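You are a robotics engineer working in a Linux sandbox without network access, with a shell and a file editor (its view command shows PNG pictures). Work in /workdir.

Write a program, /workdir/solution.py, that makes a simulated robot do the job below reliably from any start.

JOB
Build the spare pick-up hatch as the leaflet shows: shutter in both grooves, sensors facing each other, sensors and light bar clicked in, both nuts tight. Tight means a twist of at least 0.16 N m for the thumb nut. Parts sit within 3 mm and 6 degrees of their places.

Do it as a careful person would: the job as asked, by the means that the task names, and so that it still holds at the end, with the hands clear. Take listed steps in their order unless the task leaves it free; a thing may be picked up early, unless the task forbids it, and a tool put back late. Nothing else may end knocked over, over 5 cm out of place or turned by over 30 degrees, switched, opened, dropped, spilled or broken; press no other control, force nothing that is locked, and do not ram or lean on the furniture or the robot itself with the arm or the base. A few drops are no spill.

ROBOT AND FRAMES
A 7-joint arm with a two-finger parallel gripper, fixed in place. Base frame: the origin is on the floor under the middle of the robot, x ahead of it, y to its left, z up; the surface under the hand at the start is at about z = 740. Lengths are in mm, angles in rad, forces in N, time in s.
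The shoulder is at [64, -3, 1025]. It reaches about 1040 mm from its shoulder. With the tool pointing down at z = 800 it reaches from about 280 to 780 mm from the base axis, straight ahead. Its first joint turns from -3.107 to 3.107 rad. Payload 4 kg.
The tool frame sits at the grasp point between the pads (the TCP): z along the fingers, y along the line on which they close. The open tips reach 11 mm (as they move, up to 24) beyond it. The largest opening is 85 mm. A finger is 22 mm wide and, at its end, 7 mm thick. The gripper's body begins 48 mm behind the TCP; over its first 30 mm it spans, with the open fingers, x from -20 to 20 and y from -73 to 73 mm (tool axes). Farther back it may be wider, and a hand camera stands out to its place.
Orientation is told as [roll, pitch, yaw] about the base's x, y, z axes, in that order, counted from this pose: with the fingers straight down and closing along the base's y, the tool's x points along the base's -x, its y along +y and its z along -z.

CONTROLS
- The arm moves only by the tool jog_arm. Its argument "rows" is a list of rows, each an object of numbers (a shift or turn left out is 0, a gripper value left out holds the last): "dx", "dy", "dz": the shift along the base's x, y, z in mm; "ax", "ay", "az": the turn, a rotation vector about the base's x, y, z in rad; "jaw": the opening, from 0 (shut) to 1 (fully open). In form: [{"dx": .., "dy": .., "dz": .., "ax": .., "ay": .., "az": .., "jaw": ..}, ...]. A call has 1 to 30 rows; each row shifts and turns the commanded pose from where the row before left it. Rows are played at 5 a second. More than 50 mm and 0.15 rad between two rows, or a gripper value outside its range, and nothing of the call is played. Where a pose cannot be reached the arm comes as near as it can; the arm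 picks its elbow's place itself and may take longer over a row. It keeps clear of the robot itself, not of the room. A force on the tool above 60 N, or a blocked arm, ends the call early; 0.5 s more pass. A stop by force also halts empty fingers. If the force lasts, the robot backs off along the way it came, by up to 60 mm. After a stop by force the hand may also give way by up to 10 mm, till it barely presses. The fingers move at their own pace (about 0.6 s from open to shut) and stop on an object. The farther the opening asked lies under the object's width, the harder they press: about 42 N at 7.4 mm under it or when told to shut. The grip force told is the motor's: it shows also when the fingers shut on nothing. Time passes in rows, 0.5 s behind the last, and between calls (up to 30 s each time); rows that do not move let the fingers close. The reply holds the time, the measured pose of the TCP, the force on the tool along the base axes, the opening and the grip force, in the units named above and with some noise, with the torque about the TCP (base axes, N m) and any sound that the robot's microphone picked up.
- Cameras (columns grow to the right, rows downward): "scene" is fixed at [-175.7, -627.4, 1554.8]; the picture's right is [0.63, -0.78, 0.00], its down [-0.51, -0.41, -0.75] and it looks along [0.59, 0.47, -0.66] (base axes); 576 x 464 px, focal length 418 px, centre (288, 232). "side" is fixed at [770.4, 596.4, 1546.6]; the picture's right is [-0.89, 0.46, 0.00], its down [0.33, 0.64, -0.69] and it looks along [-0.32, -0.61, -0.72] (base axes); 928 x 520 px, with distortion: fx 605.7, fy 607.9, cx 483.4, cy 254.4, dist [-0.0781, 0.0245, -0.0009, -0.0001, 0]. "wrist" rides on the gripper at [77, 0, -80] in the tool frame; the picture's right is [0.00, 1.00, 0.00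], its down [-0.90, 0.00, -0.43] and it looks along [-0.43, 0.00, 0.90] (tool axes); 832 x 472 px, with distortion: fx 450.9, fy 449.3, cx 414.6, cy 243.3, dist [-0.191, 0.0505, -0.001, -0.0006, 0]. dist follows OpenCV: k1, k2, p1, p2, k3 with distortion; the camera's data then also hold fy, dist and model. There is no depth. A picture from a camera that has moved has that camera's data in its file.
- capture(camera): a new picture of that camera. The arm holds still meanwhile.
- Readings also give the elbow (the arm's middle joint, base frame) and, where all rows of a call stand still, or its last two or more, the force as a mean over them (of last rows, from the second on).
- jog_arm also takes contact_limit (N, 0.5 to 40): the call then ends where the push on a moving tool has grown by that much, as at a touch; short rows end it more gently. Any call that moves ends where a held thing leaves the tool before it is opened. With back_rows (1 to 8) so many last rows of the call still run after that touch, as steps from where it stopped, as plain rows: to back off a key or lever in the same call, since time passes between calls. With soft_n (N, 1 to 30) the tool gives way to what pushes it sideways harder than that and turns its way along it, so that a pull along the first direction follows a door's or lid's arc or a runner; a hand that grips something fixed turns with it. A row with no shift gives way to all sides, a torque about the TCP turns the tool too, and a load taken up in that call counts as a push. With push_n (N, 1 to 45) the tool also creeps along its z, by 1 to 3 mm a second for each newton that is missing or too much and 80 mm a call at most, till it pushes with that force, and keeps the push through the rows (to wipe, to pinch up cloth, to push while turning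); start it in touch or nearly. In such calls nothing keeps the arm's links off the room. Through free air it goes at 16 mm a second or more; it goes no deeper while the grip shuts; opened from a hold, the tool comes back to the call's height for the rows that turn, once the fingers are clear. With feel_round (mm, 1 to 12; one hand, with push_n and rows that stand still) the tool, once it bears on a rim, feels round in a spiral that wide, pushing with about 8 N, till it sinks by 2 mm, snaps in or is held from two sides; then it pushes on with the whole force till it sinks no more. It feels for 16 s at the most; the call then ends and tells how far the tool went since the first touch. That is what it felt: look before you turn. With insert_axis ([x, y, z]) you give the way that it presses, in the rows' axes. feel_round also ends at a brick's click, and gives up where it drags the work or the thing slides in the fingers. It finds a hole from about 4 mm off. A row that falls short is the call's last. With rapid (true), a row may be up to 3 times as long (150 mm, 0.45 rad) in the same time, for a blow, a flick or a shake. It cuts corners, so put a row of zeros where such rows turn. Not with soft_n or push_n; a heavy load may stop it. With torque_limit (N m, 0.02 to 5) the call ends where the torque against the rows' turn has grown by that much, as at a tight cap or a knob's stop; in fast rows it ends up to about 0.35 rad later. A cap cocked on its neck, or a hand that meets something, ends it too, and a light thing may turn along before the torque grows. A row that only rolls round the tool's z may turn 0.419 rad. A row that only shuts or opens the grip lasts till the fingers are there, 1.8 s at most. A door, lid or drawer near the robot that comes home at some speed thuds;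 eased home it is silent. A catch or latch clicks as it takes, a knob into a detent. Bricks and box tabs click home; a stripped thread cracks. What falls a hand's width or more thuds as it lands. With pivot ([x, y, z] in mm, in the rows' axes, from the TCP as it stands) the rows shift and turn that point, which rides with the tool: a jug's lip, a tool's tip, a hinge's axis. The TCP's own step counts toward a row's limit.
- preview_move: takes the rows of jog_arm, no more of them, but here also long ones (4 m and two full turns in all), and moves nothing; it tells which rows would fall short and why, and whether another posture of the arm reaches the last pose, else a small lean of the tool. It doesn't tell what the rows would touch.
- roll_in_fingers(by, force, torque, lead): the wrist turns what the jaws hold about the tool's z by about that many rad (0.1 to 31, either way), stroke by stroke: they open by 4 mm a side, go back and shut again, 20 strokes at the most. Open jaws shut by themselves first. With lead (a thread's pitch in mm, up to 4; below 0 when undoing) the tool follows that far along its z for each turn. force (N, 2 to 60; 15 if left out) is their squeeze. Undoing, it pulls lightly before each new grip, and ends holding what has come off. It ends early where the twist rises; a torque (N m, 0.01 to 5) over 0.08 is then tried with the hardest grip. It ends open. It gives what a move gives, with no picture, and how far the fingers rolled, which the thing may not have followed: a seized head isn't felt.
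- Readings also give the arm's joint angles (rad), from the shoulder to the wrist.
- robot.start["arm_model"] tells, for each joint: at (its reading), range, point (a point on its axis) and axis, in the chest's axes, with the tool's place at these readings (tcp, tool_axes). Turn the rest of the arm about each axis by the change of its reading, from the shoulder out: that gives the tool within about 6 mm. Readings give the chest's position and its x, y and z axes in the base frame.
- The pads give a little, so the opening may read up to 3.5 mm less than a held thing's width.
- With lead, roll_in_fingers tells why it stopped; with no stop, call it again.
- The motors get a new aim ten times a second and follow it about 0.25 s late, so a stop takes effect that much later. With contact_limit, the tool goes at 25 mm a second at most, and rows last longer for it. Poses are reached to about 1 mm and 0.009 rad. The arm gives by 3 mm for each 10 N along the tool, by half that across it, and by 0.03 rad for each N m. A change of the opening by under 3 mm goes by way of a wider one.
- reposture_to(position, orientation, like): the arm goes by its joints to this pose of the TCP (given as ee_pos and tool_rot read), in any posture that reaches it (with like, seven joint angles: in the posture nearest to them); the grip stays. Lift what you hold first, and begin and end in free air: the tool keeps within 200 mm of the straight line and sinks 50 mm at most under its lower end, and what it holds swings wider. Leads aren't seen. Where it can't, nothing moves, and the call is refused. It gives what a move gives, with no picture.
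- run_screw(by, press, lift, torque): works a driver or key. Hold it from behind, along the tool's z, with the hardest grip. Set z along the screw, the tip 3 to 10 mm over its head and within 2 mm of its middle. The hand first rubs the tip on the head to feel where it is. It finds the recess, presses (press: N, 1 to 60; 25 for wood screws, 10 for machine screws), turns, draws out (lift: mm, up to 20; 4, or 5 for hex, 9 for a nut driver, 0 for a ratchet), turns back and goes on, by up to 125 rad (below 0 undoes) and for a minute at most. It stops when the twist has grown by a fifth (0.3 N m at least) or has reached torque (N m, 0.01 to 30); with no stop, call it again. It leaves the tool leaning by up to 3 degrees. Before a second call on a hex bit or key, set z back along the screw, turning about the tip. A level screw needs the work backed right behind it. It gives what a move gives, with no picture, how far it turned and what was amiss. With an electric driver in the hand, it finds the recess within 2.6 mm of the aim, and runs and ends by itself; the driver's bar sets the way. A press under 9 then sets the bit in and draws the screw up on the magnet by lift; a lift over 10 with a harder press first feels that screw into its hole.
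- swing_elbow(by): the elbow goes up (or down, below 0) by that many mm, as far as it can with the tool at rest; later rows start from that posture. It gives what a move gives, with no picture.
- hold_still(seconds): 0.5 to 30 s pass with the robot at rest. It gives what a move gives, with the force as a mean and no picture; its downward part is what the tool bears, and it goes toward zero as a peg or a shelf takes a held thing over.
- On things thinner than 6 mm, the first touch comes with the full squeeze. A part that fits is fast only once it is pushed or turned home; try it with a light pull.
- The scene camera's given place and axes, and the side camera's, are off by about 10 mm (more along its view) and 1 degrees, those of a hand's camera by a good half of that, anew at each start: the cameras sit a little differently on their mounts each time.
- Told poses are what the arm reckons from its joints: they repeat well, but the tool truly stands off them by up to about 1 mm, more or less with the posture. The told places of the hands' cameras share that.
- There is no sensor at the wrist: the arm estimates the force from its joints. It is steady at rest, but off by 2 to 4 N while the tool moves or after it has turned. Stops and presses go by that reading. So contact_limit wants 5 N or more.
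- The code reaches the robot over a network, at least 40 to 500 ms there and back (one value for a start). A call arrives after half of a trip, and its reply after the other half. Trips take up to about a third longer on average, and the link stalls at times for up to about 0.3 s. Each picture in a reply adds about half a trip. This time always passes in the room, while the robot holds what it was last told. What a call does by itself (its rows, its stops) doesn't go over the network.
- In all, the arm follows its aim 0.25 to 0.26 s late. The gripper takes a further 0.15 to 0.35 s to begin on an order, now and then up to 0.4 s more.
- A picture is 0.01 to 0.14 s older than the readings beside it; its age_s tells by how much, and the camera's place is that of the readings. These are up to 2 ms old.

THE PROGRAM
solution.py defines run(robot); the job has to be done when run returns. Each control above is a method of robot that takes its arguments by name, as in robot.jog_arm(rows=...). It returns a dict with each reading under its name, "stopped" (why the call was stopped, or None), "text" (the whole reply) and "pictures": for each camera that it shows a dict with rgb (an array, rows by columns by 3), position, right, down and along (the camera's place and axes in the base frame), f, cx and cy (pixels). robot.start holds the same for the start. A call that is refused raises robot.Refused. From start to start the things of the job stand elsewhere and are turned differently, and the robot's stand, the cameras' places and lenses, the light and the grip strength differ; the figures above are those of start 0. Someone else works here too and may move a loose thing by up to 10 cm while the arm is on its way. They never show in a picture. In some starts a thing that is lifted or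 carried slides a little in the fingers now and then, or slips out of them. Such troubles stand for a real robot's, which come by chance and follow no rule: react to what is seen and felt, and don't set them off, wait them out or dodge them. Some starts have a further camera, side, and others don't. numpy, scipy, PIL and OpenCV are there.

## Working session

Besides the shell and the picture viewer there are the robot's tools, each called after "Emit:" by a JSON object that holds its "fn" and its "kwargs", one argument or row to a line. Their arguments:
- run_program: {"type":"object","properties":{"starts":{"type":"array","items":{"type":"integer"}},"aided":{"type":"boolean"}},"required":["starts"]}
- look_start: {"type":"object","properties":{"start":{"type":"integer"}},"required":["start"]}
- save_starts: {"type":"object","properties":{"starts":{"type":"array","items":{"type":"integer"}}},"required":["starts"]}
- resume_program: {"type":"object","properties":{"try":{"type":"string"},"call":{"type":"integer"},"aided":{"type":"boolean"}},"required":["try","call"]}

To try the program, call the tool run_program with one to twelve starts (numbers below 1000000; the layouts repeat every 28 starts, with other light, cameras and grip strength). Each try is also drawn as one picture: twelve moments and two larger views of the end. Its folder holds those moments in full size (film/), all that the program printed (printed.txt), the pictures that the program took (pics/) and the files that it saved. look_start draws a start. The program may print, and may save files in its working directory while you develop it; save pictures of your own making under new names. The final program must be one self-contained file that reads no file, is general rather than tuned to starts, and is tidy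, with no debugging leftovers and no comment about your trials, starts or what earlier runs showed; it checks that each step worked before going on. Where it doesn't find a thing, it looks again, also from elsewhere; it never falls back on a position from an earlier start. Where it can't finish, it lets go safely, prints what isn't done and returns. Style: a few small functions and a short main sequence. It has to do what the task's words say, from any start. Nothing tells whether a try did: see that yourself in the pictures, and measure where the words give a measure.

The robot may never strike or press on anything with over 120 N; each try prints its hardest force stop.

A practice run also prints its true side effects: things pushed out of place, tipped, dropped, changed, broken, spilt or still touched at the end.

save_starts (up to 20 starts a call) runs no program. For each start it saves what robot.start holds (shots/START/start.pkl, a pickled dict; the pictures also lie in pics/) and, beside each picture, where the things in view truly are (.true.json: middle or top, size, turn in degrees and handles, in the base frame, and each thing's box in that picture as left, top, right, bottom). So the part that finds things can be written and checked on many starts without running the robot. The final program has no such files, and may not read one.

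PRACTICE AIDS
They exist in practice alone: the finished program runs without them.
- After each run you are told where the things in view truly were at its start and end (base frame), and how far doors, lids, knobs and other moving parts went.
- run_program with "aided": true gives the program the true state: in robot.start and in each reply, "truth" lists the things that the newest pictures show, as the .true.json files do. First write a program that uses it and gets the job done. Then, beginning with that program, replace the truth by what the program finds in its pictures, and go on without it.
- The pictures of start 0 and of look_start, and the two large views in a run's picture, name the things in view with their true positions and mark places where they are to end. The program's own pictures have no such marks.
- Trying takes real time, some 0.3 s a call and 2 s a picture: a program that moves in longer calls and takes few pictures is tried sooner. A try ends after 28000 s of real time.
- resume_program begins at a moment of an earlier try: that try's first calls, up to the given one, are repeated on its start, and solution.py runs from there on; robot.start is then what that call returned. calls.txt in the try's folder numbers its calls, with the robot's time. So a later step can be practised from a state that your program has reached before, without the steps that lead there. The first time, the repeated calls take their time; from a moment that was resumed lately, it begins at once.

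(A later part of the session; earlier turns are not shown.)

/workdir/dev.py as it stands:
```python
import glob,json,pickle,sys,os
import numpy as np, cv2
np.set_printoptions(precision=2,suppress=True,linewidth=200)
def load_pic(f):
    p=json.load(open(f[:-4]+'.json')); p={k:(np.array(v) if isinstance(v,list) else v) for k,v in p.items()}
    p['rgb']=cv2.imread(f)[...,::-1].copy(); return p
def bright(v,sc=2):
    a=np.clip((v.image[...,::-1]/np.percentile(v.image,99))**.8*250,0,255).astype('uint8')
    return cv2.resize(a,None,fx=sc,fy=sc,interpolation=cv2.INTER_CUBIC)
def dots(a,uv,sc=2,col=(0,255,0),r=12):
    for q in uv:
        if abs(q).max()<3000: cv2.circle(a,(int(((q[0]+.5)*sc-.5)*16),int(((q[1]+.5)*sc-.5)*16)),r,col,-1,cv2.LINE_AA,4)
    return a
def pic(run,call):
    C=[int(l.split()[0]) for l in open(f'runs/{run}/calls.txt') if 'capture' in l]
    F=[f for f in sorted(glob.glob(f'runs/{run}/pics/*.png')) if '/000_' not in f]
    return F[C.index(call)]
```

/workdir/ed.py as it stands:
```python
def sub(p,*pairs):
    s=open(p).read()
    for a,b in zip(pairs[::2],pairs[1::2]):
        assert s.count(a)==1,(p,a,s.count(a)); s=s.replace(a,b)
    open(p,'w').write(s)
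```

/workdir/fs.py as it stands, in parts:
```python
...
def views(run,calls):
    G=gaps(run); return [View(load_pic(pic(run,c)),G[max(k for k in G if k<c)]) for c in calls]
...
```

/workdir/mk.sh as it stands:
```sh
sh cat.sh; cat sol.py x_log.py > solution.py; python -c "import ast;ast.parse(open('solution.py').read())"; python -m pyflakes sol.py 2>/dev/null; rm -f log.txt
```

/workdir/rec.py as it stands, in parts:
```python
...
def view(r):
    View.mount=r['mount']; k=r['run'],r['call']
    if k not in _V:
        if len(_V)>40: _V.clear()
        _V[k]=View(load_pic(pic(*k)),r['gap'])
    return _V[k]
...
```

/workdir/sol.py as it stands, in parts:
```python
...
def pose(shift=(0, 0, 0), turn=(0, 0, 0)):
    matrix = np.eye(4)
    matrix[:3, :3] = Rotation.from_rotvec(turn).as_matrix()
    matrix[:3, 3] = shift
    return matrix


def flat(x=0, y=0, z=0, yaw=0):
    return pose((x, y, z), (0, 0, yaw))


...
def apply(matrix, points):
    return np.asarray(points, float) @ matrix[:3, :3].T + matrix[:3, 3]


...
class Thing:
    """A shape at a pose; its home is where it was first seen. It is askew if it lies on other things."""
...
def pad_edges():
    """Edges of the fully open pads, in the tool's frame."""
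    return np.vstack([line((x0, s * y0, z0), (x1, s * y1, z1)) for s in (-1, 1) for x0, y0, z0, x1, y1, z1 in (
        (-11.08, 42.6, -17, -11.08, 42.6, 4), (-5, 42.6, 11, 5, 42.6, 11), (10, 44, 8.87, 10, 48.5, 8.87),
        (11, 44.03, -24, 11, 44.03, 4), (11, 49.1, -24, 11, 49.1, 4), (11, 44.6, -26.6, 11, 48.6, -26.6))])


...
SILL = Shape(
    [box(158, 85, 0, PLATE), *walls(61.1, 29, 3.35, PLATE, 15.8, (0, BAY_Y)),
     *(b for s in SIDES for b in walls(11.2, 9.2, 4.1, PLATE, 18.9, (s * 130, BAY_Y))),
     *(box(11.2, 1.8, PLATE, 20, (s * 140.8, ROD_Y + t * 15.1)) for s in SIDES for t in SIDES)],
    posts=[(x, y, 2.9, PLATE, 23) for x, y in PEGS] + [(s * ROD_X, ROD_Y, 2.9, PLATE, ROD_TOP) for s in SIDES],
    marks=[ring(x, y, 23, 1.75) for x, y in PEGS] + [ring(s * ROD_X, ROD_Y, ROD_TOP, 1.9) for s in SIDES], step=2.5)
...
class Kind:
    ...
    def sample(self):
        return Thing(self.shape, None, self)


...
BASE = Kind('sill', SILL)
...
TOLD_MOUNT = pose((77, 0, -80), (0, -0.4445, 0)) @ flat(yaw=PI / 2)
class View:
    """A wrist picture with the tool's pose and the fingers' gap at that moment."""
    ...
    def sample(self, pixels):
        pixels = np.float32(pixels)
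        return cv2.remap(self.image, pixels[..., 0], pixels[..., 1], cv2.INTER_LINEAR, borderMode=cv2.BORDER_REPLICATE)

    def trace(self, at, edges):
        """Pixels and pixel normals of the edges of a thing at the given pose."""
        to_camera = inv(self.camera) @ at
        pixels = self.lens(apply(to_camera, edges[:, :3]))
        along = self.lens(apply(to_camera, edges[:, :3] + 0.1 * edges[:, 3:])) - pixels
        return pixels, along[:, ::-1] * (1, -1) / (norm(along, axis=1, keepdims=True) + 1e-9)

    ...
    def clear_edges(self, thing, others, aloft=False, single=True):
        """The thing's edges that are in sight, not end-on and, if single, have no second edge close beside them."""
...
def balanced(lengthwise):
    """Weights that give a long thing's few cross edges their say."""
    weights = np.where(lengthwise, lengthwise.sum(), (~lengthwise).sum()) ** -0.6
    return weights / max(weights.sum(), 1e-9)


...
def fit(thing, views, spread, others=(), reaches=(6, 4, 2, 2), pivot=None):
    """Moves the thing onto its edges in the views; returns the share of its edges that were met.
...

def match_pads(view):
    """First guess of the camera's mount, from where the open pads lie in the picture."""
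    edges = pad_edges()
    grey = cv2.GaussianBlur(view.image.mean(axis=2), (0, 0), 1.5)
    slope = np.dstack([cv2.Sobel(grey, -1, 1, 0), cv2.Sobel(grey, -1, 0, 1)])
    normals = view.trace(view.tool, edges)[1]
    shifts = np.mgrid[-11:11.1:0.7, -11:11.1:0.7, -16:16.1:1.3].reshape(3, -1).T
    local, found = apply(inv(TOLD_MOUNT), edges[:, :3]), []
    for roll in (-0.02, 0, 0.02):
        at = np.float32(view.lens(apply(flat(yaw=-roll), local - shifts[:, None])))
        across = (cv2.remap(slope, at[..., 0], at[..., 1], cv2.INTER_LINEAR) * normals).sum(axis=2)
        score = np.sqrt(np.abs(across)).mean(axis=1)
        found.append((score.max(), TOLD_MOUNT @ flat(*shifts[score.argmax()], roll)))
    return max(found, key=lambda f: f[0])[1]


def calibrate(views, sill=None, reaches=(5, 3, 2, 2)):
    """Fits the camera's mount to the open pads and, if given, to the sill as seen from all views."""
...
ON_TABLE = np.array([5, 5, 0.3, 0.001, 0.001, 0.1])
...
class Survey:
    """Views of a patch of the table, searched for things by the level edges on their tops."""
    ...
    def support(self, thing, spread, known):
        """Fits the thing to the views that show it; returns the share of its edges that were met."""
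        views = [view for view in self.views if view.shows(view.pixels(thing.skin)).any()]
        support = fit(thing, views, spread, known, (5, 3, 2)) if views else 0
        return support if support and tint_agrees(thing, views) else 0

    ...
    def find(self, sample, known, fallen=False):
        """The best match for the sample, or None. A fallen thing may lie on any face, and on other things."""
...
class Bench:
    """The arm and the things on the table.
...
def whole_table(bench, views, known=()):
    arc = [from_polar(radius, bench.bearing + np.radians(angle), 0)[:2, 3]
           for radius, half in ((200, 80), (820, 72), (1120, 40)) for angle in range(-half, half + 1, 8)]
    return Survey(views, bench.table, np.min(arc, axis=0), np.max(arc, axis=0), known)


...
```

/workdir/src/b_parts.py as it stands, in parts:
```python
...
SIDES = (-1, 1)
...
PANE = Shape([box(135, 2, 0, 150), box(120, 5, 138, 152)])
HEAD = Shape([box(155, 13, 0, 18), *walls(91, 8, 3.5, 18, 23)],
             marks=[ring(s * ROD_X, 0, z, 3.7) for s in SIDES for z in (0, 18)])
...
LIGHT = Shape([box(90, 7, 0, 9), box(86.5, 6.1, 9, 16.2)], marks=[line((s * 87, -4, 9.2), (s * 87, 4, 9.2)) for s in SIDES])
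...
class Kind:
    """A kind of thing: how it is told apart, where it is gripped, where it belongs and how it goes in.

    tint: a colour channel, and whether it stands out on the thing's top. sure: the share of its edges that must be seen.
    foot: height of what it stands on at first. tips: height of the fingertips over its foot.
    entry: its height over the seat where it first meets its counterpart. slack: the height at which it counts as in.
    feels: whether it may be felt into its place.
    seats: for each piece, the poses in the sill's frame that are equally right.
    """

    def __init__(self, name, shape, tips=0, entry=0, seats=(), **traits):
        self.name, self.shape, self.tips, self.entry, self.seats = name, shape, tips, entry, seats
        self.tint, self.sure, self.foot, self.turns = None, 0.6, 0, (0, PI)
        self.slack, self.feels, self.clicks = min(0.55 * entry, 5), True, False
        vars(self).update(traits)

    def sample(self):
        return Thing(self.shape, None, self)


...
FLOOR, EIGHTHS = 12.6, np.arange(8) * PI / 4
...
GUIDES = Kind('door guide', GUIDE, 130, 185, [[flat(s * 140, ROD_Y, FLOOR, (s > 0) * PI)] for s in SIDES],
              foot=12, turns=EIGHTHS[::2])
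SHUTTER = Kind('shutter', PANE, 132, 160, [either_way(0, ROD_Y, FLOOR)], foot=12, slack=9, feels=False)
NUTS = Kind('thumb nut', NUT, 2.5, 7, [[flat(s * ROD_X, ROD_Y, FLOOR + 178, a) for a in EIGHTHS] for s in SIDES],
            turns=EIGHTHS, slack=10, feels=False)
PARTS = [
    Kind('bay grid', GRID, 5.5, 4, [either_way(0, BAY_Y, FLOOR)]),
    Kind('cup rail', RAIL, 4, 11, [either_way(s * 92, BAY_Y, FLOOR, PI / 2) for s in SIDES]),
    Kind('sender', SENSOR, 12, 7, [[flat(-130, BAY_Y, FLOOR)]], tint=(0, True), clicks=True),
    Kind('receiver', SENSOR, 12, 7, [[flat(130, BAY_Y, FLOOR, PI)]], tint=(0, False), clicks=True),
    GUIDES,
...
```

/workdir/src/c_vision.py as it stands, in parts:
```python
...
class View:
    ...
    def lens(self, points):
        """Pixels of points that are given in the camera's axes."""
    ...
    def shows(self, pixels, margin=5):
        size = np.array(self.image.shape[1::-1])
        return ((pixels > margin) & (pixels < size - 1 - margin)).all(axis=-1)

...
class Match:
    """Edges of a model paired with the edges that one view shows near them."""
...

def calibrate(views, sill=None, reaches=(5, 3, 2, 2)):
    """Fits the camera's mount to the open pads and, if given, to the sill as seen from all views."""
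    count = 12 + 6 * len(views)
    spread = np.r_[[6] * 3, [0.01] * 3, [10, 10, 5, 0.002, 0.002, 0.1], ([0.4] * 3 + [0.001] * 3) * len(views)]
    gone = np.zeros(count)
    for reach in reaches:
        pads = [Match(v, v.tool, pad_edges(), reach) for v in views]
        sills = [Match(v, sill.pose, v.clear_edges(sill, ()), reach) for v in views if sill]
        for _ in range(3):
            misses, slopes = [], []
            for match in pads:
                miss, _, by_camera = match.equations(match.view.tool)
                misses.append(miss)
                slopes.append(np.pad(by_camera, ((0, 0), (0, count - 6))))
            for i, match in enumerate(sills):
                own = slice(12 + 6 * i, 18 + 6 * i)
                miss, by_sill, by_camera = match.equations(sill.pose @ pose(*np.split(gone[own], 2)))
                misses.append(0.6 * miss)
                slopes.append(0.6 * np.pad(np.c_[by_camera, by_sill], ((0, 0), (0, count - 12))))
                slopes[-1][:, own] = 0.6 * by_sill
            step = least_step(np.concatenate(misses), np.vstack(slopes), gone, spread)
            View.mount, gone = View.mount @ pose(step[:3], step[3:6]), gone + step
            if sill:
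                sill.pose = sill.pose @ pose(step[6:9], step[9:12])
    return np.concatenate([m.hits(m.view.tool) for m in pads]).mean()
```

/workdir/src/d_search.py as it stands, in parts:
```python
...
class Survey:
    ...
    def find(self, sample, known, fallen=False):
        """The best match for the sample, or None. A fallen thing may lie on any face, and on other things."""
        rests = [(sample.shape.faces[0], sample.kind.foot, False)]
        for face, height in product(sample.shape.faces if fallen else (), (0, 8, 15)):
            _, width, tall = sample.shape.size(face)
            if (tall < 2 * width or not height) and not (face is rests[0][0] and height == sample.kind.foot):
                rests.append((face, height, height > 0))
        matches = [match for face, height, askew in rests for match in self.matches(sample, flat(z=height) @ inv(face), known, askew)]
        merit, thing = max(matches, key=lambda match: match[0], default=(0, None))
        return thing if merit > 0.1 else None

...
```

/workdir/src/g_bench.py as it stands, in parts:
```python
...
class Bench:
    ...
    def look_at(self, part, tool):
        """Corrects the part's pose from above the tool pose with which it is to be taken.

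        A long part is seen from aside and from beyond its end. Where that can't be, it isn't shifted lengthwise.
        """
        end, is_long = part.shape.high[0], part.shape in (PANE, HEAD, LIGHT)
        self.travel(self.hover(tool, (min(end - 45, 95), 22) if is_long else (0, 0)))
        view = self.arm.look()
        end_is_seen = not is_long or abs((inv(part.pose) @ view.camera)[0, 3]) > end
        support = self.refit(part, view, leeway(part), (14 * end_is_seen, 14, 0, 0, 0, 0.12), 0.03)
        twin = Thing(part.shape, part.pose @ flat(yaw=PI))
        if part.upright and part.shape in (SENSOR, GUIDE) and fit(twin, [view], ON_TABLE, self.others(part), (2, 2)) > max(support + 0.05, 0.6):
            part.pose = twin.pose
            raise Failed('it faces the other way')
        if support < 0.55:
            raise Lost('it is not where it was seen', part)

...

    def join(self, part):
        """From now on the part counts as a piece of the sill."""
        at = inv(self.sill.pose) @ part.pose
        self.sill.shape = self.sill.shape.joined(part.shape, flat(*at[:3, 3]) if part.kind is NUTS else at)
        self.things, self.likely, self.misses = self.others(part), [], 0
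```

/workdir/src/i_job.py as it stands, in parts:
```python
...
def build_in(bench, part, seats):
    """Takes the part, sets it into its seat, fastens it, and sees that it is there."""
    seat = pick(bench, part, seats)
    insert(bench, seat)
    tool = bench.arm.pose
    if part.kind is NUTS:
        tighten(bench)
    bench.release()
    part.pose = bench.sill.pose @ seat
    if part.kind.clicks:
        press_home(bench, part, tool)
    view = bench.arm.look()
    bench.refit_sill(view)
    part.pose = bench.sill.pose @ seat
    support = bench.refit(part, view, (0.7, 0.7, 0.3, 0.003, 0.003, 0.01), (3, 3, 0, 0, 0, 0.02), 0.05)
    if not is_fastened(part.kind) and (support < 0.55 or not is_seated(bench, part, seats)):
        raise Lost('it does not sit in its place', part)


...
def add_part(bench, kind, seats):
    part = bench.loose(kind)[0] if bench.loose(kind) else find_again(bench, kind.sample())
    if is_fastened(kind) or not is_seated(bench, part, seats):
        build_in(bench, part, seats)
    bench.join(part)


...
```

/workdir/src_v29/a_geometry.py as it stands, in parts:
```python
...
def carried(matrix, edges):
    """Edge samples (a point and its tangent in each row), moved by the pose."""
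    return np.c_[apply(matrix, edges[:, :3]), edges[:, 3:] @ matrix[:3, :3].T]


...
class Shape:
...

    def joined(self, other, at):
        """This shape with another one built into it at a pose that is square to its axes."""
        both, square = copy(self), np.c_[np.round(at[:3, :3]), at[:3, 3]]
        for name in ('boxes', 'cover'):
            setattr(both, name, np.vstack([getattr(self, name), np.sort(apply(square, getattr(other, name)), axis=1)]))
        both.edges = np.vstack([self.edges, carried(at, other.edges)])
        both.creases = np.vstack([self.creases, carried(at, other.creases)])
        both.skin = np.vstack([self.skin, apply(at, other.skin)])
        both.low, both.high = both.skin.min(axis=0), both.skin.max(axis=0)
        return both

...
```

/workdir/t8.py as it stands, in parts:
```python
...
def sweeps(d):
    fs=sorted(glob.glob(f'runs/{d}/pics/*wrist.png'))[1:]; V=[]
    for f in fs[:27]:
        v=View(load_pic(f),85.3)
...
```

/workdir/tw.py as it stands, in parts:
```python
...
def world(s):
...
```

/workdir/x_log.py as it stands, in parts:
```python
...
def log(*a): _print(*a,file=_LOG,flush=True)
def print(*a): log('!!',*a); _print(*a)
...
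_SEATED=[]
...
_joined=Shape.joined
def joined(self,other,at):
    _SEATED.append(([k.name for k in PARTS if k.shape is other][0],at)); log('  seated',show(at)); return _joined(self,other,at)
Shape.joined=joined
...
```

```bash
cd /workdir; cat > t35.py <<'E'
from t8 import *
d=sys.argv[1]
View.mount=TOLD_MOUNT; S=sweeps(d); views=S[0]; W=world(int(d.split('start')[1])%28)
def show(T): return np.r_[T[:3,3],Rotation.from_matrix(T[:3,:3]).as_rotvec()*1000].round(1)
print('grain',[round(v.grain,1) for v in views], views[0].focal, views[0].centre, views[0].dist)
View.mount=match_pads(views[-1]); print('pads',show(inv(TOLD_MOUNT)@View.mount))
s=calibrate(views); print('cal',s,show(inv(TOLD_MOUNT)@View.mount))
b=Bench.__new__(Bench); b.table=740.; c=views[4].camera; b.bearing=np.arctan2(c[1,3],c[0,3]-60)
sill=whole_table(b,views).find(BASE.sample(),[]); print('sill',show(sill.pose),'true',show([w for w in W if w.shape is SILL][0].pose))
vs=sorted(views, key=lambda view: norm((view.camera - sill.pose)[:2, 3]))[:3]
for i in range(4):
    s=calibrate(vs,sill); print('cal',round(s,2),show(inv(TOLD_MOUNT)@View.mount),show(sill.pose),[round(fit(copy(sill),[v],[1e-4]*6,(),(2,)),2) for v in vs])
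v=vs[0]; a=bright(v,2); dots(a,v.trace(v.tool,pad_edges())[0]); dots(a,v.trace(sill.pose,v.clear_edges(sill,()))[0],col=(0,0,255)); cv2.imwrite('v/a.png',a)
E
timeout 300 python t35.py 030_start81
```

```text
grain [3.0, 2.9, 2.9, 2.9, 2.6, 2.5, 2.6, 2.5, 2.5] [450.9 449.3] [414.6 243.3] [-0.19  0.05 -0.   -0.    0.  ]
pads [-2.6 -6.8  3.5  0.   0.   0. ]
cal 0.65590656 [-2.4 -6.5  3.1  0.9  0.6  5.8]
sill [ 464.1  261.5  740.6    0.3    0.1 2152.6] true [ 464.   263.   740.     0.     0.  2164.2]
cal 0.67 [-2.3 -6.9  3.5 -2.7  1.7  9.7] [ 465.   260.7  743.1    1.3    0.6 2150.3] [np.float64(0.82), np.float64(0.83), np.float64(0.85)]
cal 0.69 [-2.2 -7.1  3.6 -4.2  1.5 10.1] [ 465.3  260.3  743.7    1.8    1.1 2149.3] [np.float64(0.84), np.float64(0.82), np.float64(0.8)]
cal 0.69 [-2.2 -7.1  3.6 -4.   1.1 10.3] [ 465.3  260.3  744.3    2.1    1.5 2149.2] [np.float64(0.85), np.float64(0.79), np.float64(0.82)]
cal 0.69 [-2.1 -7.   3.6 -2.5  0.5 10.8] [ 465.1  260.6  745.6    2.     1.3 2149.3] [np.float64(0.83), np.float64(0.78), np.float64(0.83)]
```

View /workdir/v/a.png

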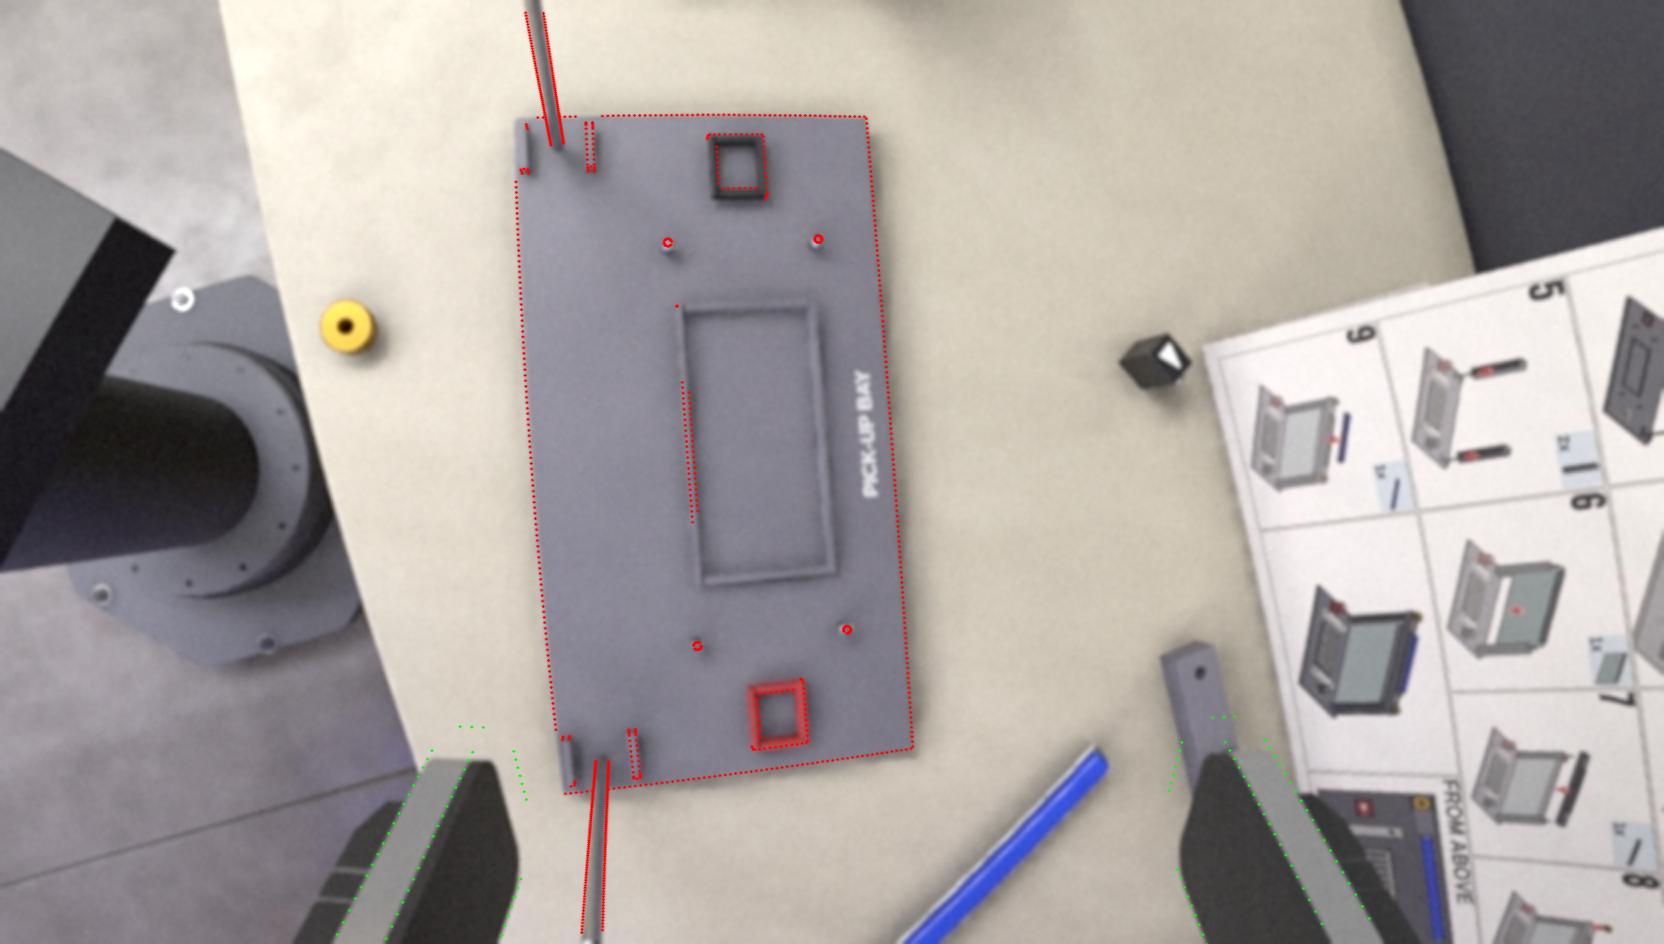

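```bash
cd /workdir; python - <<'E'
from ed import sub
sub('src/c_vision.py','''def match_pads(view):
    """First guess of the camera's mount, from where the open pads lie in the picture."""
    edges = pad_edges()
    grey = cv2.GaussianBlur(view.image.mean(axis=2), (0, 0), 1.5)
''','''def match_pads(views):
    """First guess of the camera's mount, from where the open pads lie in the mean of the pictures."""
    edges, view = pad_edges(), views[0]
    grey = cv2.GaussianBlur(np.mean([view.image for view in views], axis=(0, 3)), (0, 0), 1.5)
''','''        score = np.sqrt(np.abs(across)).mean(axis=1)
''','''        score = np.sqrt(np.abs(across)) @ balanced(np.abs(edges[:, 5]) > 0.7)
''')
sub('src/h_find.py','match_pads(views[-1])','match_pads(views)')
E
sh mk.sh
cat > t36.py <<'E'
from t8 import *
import sol
def show(T): return np.r_[T[:3,3],Rotation.from_matrix(T[:3,:3]).as_rotvec()*1000].round(1)
for d in sys.argv[1:]:
    View.mount=TOLD_MOUNT; S=sweeps(d)
    if not S: continue
    views=S[0]; W=world(int(d.split('start')[1])%28)
    View.mount=match_pads(views); m0=show(inv(TOLD_MOUNT)@View.mount)
    s0=calibrate(views)
    true=[w for w in W if w.shape is SILL][0].pose
    sill=Thing(SILL,true.copy(),BASE); whole=Survey.__new__(Survey); whole.views=views; whole.support(sill,ON_TABLE,[])
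    vs=sorted(views, key=lambda view: norm((view.camera - sill.pose)[:2, 3]))[:3]
    s=calibrate(vs,sill)
    print(d,m0[[0,1,2,5]],f'{s0:.2f} {s:.2f}',show(inv(TOLD_MOUNT)@View.mount),show(inv(true)@sill.pose),flush=True)
E
timeout 550 python t36.py $(ls runs | grep '^0\(27\|28\|29\|30\)')
```

```text
027_start32 [-5.4 -1.9  3.5  0. ] 0.95 0.97 [-4.6 -0.5  2.3 11.7 -8.  -5.3] [-0.7  0.2  1.   0.4  1.3  1.6]
027_start34 [-4.   3.7 -6.9  0. ] 0.98 0.99 [-4.7  3.5 -6.4  0.7  4.9  0.7] [-0.4  0.7  0.6  1.4  1.5  2.9]
027_start36 [-0.5 -1.2 -8.2  0. ] 0.98 0.98 [ 0.8 -1.  -7.7  0.5 -7.7  7.8] [ 0.7 -0.9  1.3  1.6  0.9  0.5]
027_start42 [ -1.9   2.3  -9.5 -20. ] 0.99 1.00 [  0.4   2.1 -10.3  -3.8 -12.6  -3.7] [ 1.4  0.7  0.8 -0.9  0.6 -3.8]
027_start43 [-1.9  1.6 -4.3 20. ] 0.99 0.98 [-3.2  2.4 -4.9  2.4  3.4  2.4] [-1.2  1.1 -0.4  0.5 -1.7 -0.1]
027_start46 [-7.5  4.4 -1.7  0. ] 0.99 0.99 [-7.   4.7 -1.8  6.5 -0.1 10.8] [ 0.9  0.3  1.  -2.6 -0.4 -2.7]
027_start47 [-0.5 -1.2 -3.   0. ] 0.98 0.99 [ 0.3 -0.4 -3.7  5.  -5.8  6.6] [-0.1  1.  -0.2 -1.6  0.1  4.9]
027_start48 [-5.4 -3.3 -0.4  0. ] 0.95 0.96 [ -3.8  -2.9  -0.2   6.6 -11.1   8.2] [-1.3 -2.3 -0.6 -0.6  0.6 -4.7]
028_start33 [ -4.    0.2  -1.7 -20. ] 0.99 0.99 [ -2.4   0.4  -1.7   2.6 -10.  -12.2] [ 0.6  1.1  1.3  0.4 -0.3 -7.5]
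028_start41 [-6.1  1.6  7.4  0. ] 0.96 0.96 [-6.   1.4  7.5  0.9 -1.9 -4.6] [-0.5  0.2 -0.3 -2.1  1.6  6.4]
028_start50 [-4.  -1.9  3.5  0. ] 0.96 0.97 [-3.8 -1.9  2.9 -0.5 -1.   1.6] [ 0.2  0.4  0.8 -1.   1.7 -4. ]
028_start55 [ 3.  -4.  11.3  0. ] 0.80 0.81 [ 2.3 -4.5 12.3 -1.7  4.9 -2.5] [ 0.1 -1.4  0.1 -0.2  0.2 -7.3]
029_start0 [-1.2 -0.5 -5.6  0. ] 0.98 1.00 [-0.6 -0.1 -5.8  3.6 -7.6 -5.9] [ 0.3 -1.3  0.5  0.8 -0.6 -5.1]
029_start10 [ 3.7  2.3 -6.9  0. ] 0.99 1.00 [ 2.3  1.7 -6.7 -5.1  6.2 -8.3] [ 1.6 -1.7  0.4 -1.7 -0.5  6.4]
029_start11 [-2.6  6.5  0.9  0. ] 0.99 0.99 [-2.5  6.2  1.  -3.2 -3.1 -4.5] [ 0.9 -1.5  0.1 -2.   0.7 -6.8]
029_start16 [ 0.9 -2.6 -6.9  0. ] 0.99 1.00 [ 1.5 -2.9 -7.2 -6.  -3.2  0.5] [-0.1  0.1  0.6  1.2 -0.2 -0.5]
029_start21 [-1.9  1.6 -3.  20. ] 0.99 0.99 [-2.5  1.1 -2.8 -8.3  0.  10.5] [-0.7 -0.3 -0.  -0.3  0.3 -2.6]
029_start25 [ -1.9   1.6 -10.8  20. ] 0.99 1.00 [ -3.3   2.2 -11.8   2.8   4.9   4.6] [ 0.4  2.4  1.5  0.9  0.3 -9.2]
029_start36 [-0.5 -1.2 -8.2  0. ] 0.98 0.99 [ 0.8 -1.  -7.7  0.5 -7.9  7.5] [ 0.4 -1.   1.2  1.6  1.1  0.7]
029_start47 [-0.5 -1.2 -3.   0. ] 0.98 0.99 [ 0.4 -0.4 -3.7  5.1 -6.3  6.9] [-0.1  1.   0.2 -1.5  0.   4.9]
030_start56 [3.  0.2 2.2 0. ] 0.99 1.00 [ 2.   0.7  2.   1.5  8.5 -0.2] [-1.7  1.  -0.1  1.9 -0.5 -2.3]
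030_start66 [ 2.3  0.9 -6.9  0. ] 0.99 0.99 [ 2.6  1.3 -7.2 -0.3 -3.3  1.5] [ 0.  -1.1  0.6 -1.5  1.7  7.1]
030_start67 [ 0.9 -3.3  2.2  0. ] 0.95 0.96 [ 1.  -3.7  2.2 -8.3  0.2  0.2] [ 0.7  1.9 -0.3 -1.   0.4 -8.7]
030_start72 [4.4 1.6 0.9 0. ] 0.98 0.99 [ 3.1  1.1  1.4 -4.6  6.4 -7.2] [0.6 0.7 0.6 2.2 0.2 0.9]
030_start77 [ 3.7 -1.9  0.9  0. ] 0.97 0.96 [  2.3  -3.2   1.5 -14.3  12.7   3.9] [ 0.5 -0.2  0.3 -1.2  0.5 -1.8]
030_start79 [-3.3 -6.1 -4.3  0. ] 0.95 0.95 [ -3.6  -5.4  -4.6   4.9  -1.9 -11.1] [-0.2  1.6 -0.3  1.5 -0.8 -7.2]
030_start81 [-2.6 -9.6  8.7  0. ] 0.69 0.69 [-2.4 -9.5  9.1 -1.8  0.3  6.7] [ -0.1  -0.7   1.5   0.2  -0.1 -10.6]
030_start82 [-0.5  0.9 -9.5  0. ] 0.99 1.00 [-0.9  0.4 -9.4 -3.3  4.8  2.7] [-0.5  1.  -0.9  0.4 -0.9 -0.6]
```

```bash
cd /workdir; cat > t37.py <<'E'
from t8 import *
out=[]
for d in sys.argv[1:]:
    View.mount=TOLD_MOUNT; views=sweeps(d)[0]
    View.mount=match_pads(views); s0=calibrate(views)
    v=copy(views[0]); v.image=np.mean([w.image for w in views],axis=0)
    a=bright(v,3); dots(a,v.trace(v.tool,pad_edges())[0],3)
    out.append(a[3*330:,3*110:3*740])
cv2.imwrite('v/a.png',np.vstack(out))
E
timeout 300 python t37.py 030_start81 028_start55 030_start67
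```

```text
(no output)
```

View /workdir/v/a.png

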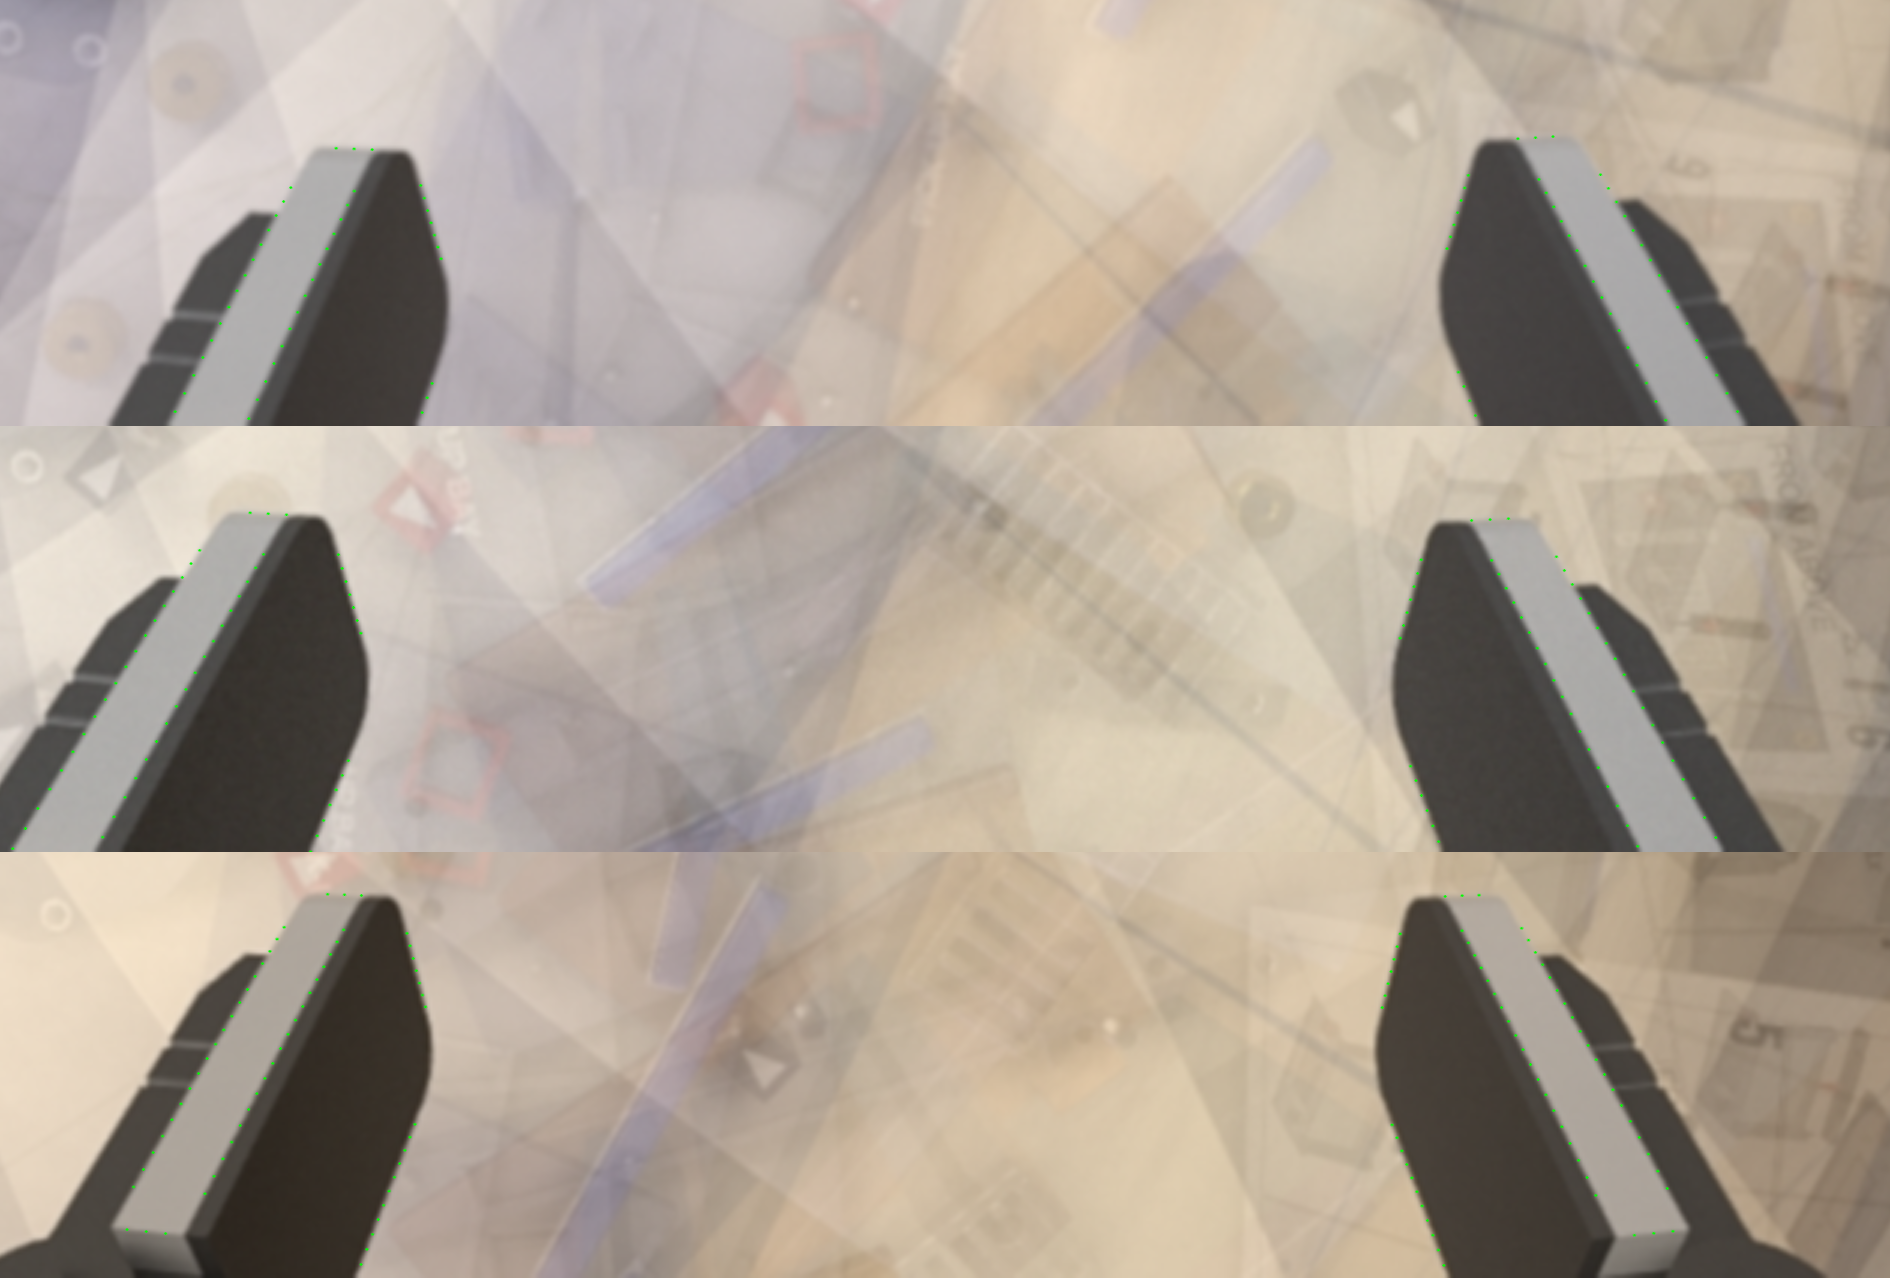

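```bash
cd /workdir; python - <<'E'
from ed import sub
s=open('src/c_vision.py').read()
a=s.index('def match_pads'); b=s.index('def calibrate')
s=s[:a]+'''def match_pads(views):
    """First guess of the camera's mount, from where the open pads lie in the mean of the pictures."""
    edges, view = pad_edges(), views[0]
    grey = cv2.GaussianBlur(np.mean([view.image for view in views], axis=(0, 3)), (0, 0), 1.5)
    slope = np.dstack([cv2.Sobel(grey, -1, 1, 0), cv2.Sobel(grey, -1, 0, 1)])
    normals, weights = view.trace(view.tool, edges)[1], balanced(np.abs(edges[:, 5]) > 0.7)
    shifts, found = np.mgrid[-14:14.1:0.7, -14:14.1:0.7, :1].reshape(3, -1).T, []
    for depth, roll in product(np.arange(-22, 22.5, 1.3), (-0.02, 0, 0.02)):
        mount = TOLD_MOUNT @ flat(0, 0, depth, roll)
        at = np.float32(view.lens(apply(inv(mount), edges[:, :3]) - shifts[:, None]))
        across = (cv2.remap(slope, at[..., 0], at[..., 1], cv2.INTER_LINEAR) * normals).sum(axis=2)
        score = np.sqrt(np.abs(across)) @ weights / (view.shows(at, 0) @ weights + 0.3)
        found.append((score.max(), mount @ pose(shifts[score.argmax()])))
    return max(found, key=lambda guess: guess[0])[1]


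'''+s[b:]
open('src/c_vision.py','w').write(s)
sub('src/c_vision.py','''        pads = [Match(v, v.tool, pad_edges(), reach) for v in views]
''','''        shown = views[0].shows(views[0].trace(views[0].tool, pad_edges())[0])
        pads = [Match(v, v.tool, pad_edges()[shown], reach) for v in views]
''')
E
sh mk.sh; timeout 550 python t36.py $(ls runs | grep '^0\(27\|28\|29\|30\)')
```

```text
027_start32 [ -6.3  -1.3   2.7 -20. ] 0.98 1.00 [-4.6 -0.5  2.3 11.7 -8.  -5.3] [-0.7  0.2  1.   0.4  1.3  1.6]
027_start34 [-4.2  3.5 -6.4  0. ] 0.98 0.99 [-4.7  3.5 -6.4  0.8  4.9  0.7] [-0.4  0.7  0.6  1.5  1.5  2.9]
027_start36 [-0.7 -1.4 -7.7  0. ] 0.98 0.98 [ 0.8 -1.  -7.7  0.6 -7.7  7.8] [ 0.7 -0.9  1.3  1.6  0.9  0.5]
027_start42 [ -2.1   2.1 -10.3 -20. ] 0.99 1.00 [  0.4   2.1 -10.3  -3.8 -12.6  -3.6] [ 1.4  0.7  0.8 -0.9  0.6 -3.8]
027_start43 [-2.8  2.1 -5.1  0. ] 0.99 0.98 [-3.2  2.4 -4.9  2.5  3.5  2.4] [-1.2  1.  -0.4  0.2 -1.7 -0.1]
027_start46 [-7.7  4.2 -1.2  0. ] 0.99 0.99 [-7.   4.7 -1.8  6.5 -0.1 10.8] [ 0.9  0.3  1.  -2.6 -0.4 -2.7]
027_start47 [-0.7 -0.7 -3.8  0. ] 0.98 0.99 [ 0.3 -0.4 -3.7  5.  -5.8  6.6] [-0.1  1.  -0.2 -1.6  0.1  4.8]
027_start48 [-5.6 -3.5  0.1  0. ] 0.98 0.99 [ -3.8  -2.9  -0.2   6.6 -11.    8.2] [-1.3 -2.3 -0.6 -0.6  0.5 -4.7]
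028_start33 [ -4.2   0.1  -1.2 -20. ] 0.99 0.99 [ -2.4   0.4  -1.7   2.6 -10.  -12.3] [ 0.6  1.1  1.2  0.4 -0.3 -7.5]
028_start41 [ -7.    1.5   7.9 -20. ] 0.98 0.98 [-6.   1.4  7.5  0.9 -1.8 -4.6] [-0.5  0.2 -0.3 -2.1  1.4  6.4]
028_start50 [-4.2 -2.1  2.7  0. ] 0.99 1.00 [-3.8 -1.9  2.9 -0.5 -1.   1.6] [ 0.2  0.4  0.8 -1.   1.7 -4. ]
028_start55 [ 2.8 -4.2 11.8  0. ] 0.98 0.99 [ 2.3 -4.4 12.2 -1.5  4.8 -2.4] [ 0.  -1.4  0.1 -0.2  0.4 -7.3]
029_start0 [ -2.1  -0.7  -5.1 -20. ] 0.98 1.00 [-0.6 -0.1 -5.8  3.6 -7.4 -6. ] [ 0.3 -1.2  0.5  0.8 -0.8 -5. ]
029_start10 [ 3.5  2.1 -6.4  0. ] 0.99 0.99 [ 2.3  1.7 -6.7 -5.1  6.2 -8.3] [ 1.6 -1.7  0.4 -1.7 -0.5  6.4]
029_start11 [-2.8  6.3  1.4  0. ] 0.99 0.99 [-2.5  6.2  1.  -3.2 -3.1 -4.5] [ 0.9 -1.5  0.1 -2.   0.7 -6.8]
029_start16 [ -0.1  -2.8  -6.4 -20. ] 0.99 1.00 [ 1.5 -2.9 -7.2 -6.  -3.1  0.4] [-0.1  0.1  0.6  1.2 -0.4 -0.5]
029_start21 [-2.1  2.1 -3.8 20. ] 0.99 0.99 [-2.5  1.1 -2.8 -8.3  0.1 10.5] [-0.7 -0.3 -0.  -0.3  0.3 -2.6]
029_start25 [ -2.8   2.1 -11.6   0. ] 0.99 1.00 [ -3.3   2.2 -11.8   2.9   5.1   4.5] [ 0.4  2.4  1.6  0.6  0.2 -9.1]
029_start36 [-0.7 -1.4 -7.7  0. ] 0.98 0.99 [ 0.8 -1.  -7.7  0.4 -7.9  7.5] [ 0.4 -1.   1.2  1.6  1.1  0.7]
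029_start47 [-0.7 -0.7 -3.8  0. ] 0.98 0.99 [ 0.4 -0.4 -3.7  5.1 -6.3  6.9] [-0.1  1.   0.3 -1.5 -0.   4.9]
030_start56 [2.8 0.7 2.7 0. ] 0.99 1.00 [ 2.   0.7  2.   1.5  8.4 -0.2] [-1.7  1.1 -0.1  1.9 -0.5 -2.3]
030_start66 [ 2.1  1.4 -7.7  0. ] 0.99 0.99 [ 2.6  1.3 -7.2 -0.2 -3.2  1.5] [ 0.  -1.1  0.6 -1.5  1.7  7.1]
030_start67 [ 0.7 -2.8  1.4  0. ] 0.98 0.99 [ 1.  -3.7  2.2 -8.4  0.2  0.2] [ 0.7  1.9 -0.3 -1.   0.4 -8.8]
030_start72 [4.2 1.4 1.4 0. ] 0.98 0.99 [ 3.1  1.1  1.4 -4.6  6.4 -7.2] [0.6 0.7 0.6 2.2 0.2 0.9]
030_start77 [ 3.5 -2.1  1.4  0. ] 0.98 0.97 [  2.4  -3.2   1.5 -14.3  12.7   3.9] [ 0.5 -0.2  0.3 -1.2  0.5 -1.8]
030_start79 [ -4.3  -6.2  -3.8 -20. ] 0.98 0.98 [ -3.7  -5.4  -4.6   4.9  -1.7 -11.2] [-0.2  1.6 -0.3  1.2 -0.8 -7.1]
030_start81 [-2.8 -9.1  9.2  0. ] 0.98 0.98 [-2.4 -9.5  9.1 -1.4  0.4  6.6] [ -0.   -0.7   1.5   0.1  -0.1 -10.4]
030_start82 [-0.7  0.7 -9.   0. ] 0.99 1.00 [-0.9  0.4 -9.4 -3.3  4.8  2.7] [-0.5  1.  -0.9  0.4 -0.9 -0.6]
```

```bash
cd /workdir; python - <<'E'
from ed import sub
sub('src/a_geometry.py','''    def joined(self, other, at):
        """This shape with another one built into it at a pose that is square to its axes."""
        both, square = copy(self), np.c_[np.round(at[:3, :3]), at[:3, 3]]
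        for name in ('boxes', 'cover'):
            setattr(both, name, np.vstack([getattr(self, name), np.sort(apply(square, getattr(other, name)), axis=1)]))
        both.edges = np.vstack([self.edges, carried(at, other.edges)])
        both.creases = np.vstack([self.creases, carried(at, other.creases)])
        both.skin = np.vstack([self.skin, apply(at, other.skin)])
''','''    def joined(self, other, seat, at):
        """This shape with another one built into a seat that is square to its axes, in which it is seen at that pose."""
        both = copy(self)
        both.boxes = np.vstack([self.boxes, np.sort(apply(seat, other.boxes), axis=1)])
        both.cover = np.vstack([self.cover, np.sort(apply(seat, other.cover), axis=1) + (at - seat)[:3, 3]])
        both.edges = np.vstack([self.edges, carried(at, other.edges)])
        both.creases = np.vstack([self.creases, carried(at, other.creases)])
        both.skin = np.vstack([self.skin, apply(seat, other.skin)])
''')
sub('src/g_bench.py','''    def join(self, part):
        """From now on the part counts as a piece of the sill."""
        at = inv(self.sill.pose) @ part.pose
        self.sill.shape = self.sill.shape.joined(part.shape, flat(*at[:3, 3]) if part.kind is NUTS else at)
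''','''    def join(self, part, seats):
        """From now on the part counts as a piece of the sill."""
        at = inv(self.sill.pose) @ part.pose
        seat = seats[0] if part.kind is NUTS else min(seats, key=lambda seat: norm(seat - at))
        self.sill.shape = self.sill.shape.joined(part.shape, seat, at)
''','''        end, is_long = part.shape.high[0], part.shape in (PANE, HEAD, LIGHT)
''','''        end, is_long = part.shape.high[0], part.kind.is_long
''')
sub('src/i_job.py','    bench.join(part)','    bench.join(part, seats)',
'''(0.7, 0.7, 0.3, 0.003, 0.003, 0.01), (3, 3, 0, 0, 0, 0.02), 0.05)''','''(0.7, 0.7, 0.3, 0.003, 0.003, 0.01), (0 if part.kind.is_long else 3, 3, 0, 0, 0, 0.02), 0.05)''')
sub('src/b_parts.py','''    feels: whether it may be felt into its place.
''','''    feels: whether it may be felt into its place. flips: whether it is the same upside down.
''','''        self.slack, self.feels, self.clicks = min(0.55 * entry, 5), True, False
''','''        self.slack, self.feels, self.clicks, self.flips = min(0.55 * entry, 5), True, False, False
        self.is_long = shape in (PANE, HEAD, LIGHT)
''','''              foot=12, turns=EIGHTHS[::2])''','''              foot=12, turns=EIGHTHS[::2], flips=True)''',
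'''            turns=EIGHTHS, slack=10, feels=False)''','''            turns=EIGHTHS, slack=10, feels=False, flips=True)''',
'''PI / 2) for s in SIDES]),''','''PI / 2) for s in SIDES], flips=True),''')
sub('src/d_search.py','''        rests = [(sample.shape.faces[0], sample.kind.foot, False)]
        for face, height in product(sample.shape.faces if fallen else (), (0, 8, 15)):
''','''        faces = sample.shape.faces[:-1] if sample.kind.flips else sample.shape.faces
        rests = [(faces[0], sample.kind.foot, False)]
        for face, height in product(faces if fallen else (), (0, 8, 15)):
''','''not (face is rests[0][0] and height''','''not (face is faces[0] and height''')
sub('x_log.py','''def joined(self,other,at):
    _SEATED.append(([k.name for k in PARTS if k.shape is other][0],at)); log('  seated',show(at)); return _joined(self,other,at)''','''def joined(self,other,seat,at):
    _SEATED.append(([k.name for k in PARTS if k.shape is other][0],at)); log('  seated',show(at)); return _joined(self,other,seat,at)''')
E
sh mk.sh; grep -n "joined(" *.py | grep -v "^sol"; cat t2.py | head -60
```

```text
fs.py:8:    for n,at in r['seated']: sill.shape=sill.shape.joined(K[n].shape,at)
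h1.py:5:    for n,at in r.get('seated',[]): sh=sh.joined(K[n].shape,at)
t2.py:32:            W.remove(p); sill.shape=sill.shape.joined(p.shape,inv(sill.pose)@goal if k is not NUTS else seats[0])
t24.py:17:                    for n,at in r['seated']: t.shape=t.shape.joined(K[n].shape,at)
t2b.py:14:        W.remove(p); sill.shape=sill.shape.joined(p.shape,seats[0])
t30.py:12:            for n,at in r['seated']: t.shape=t.shape.joined(K[n].shape,at)
t34.py:6:for n,at in r['seated']: sill.shape=sill.shape.joined(K[n].shape,at); print(n,show(at))
x_log.py:38:def joined(self,other,seat,at):
x_log.py:39:    _SEATED.append(([k.name for k in PARTS if k.shape is other][0],at)); log('  seated',show(at)); return _joined(self,other,seat,at)
from tw import *
import time,sys
for s in map(int,sys.argv[1:]):
    W=world(s); out=[]; sill=[t for t in W if t.shape is SILL][0]; t0=time.time()
    board=[t for t in W if t.shape is BOARD][0]; board.kind=HOLDER; sill.kind=BASE
    area=Site(); area.extend(W)
    P=lambda *p:Planner([t for t in W if t not in p],740,area)
    def draw(span,base,*riders):
        for _ in range(8):
            if span(base.pose)<=FARTHEST: break
            peg,shift,g=P(base,*riders).drag(span,base,*riders); end=dragged(base.pose,peg[:3,3],shift)
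            d=step_between(base.home,end); sh=end@inv(base.pose)
            for t in (base,*riders): t.pose=sh@t.pose
        out.append(f'{base.kind.name} -> {d[:2].round()} {np.degrees(d[5]):.0f} span {span(end):.0f};')
    out.append(f'span {span_to_nuts(sill.pose):.0f}')
    if span_to_nuts(sill.pose)>FARTHEST: draw(span_to_nuts,sill)
    for k in KINDS.values():
        for seats in k.seats:
            p=[t for t in W if t.kind is k][0]; goals=[sill.pose@x for x in seats]
            g,goal=P(p).building(p,goals)
            if g is None and k is SHUTTER:
                tools=[inv(board.pose)@raised(p.pose@grip.tool,35) for grip in P(p).onward_grips(p,p.footing,goals)]
                draw(lambda at:min((wrist_state(at@t)[0] for t in tools),default=np.inf),board,p)
                g,goal=P(p).building(p,goals); out.append(f'pane {g and g.tool[:3,2].round(2)}')
            if g and k.peek and (abs(g.pinch[0,3])>0 or abs(g.tool[0,2])>.2): out.append(f'{k.name}:off{g.pinch[0,3]:.0f},pitch{g.tool[0,2]:.2f}')
            if g is None:
                t1=time.time()
                try:
                    g,place=P(p).carrying(p,goals); out.append(f'{k.name}:fetch({time.time()-t1:.0f}s,{norm((place-p.pose)[:2,3]):.0f}mm,{g.approach[:3,2].round(2)})')
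                except Failed: out.append(f'{k.name}:NONE')
                goal=goals[0]
            W.remove(p); sill.shape=sill.shape.joined(p.shape,inv(sill.pose)@goal if k is not NUTS else seats[0])
    print(s,f'{time.time()-t0:.0f}s',*out,flush=True)
```

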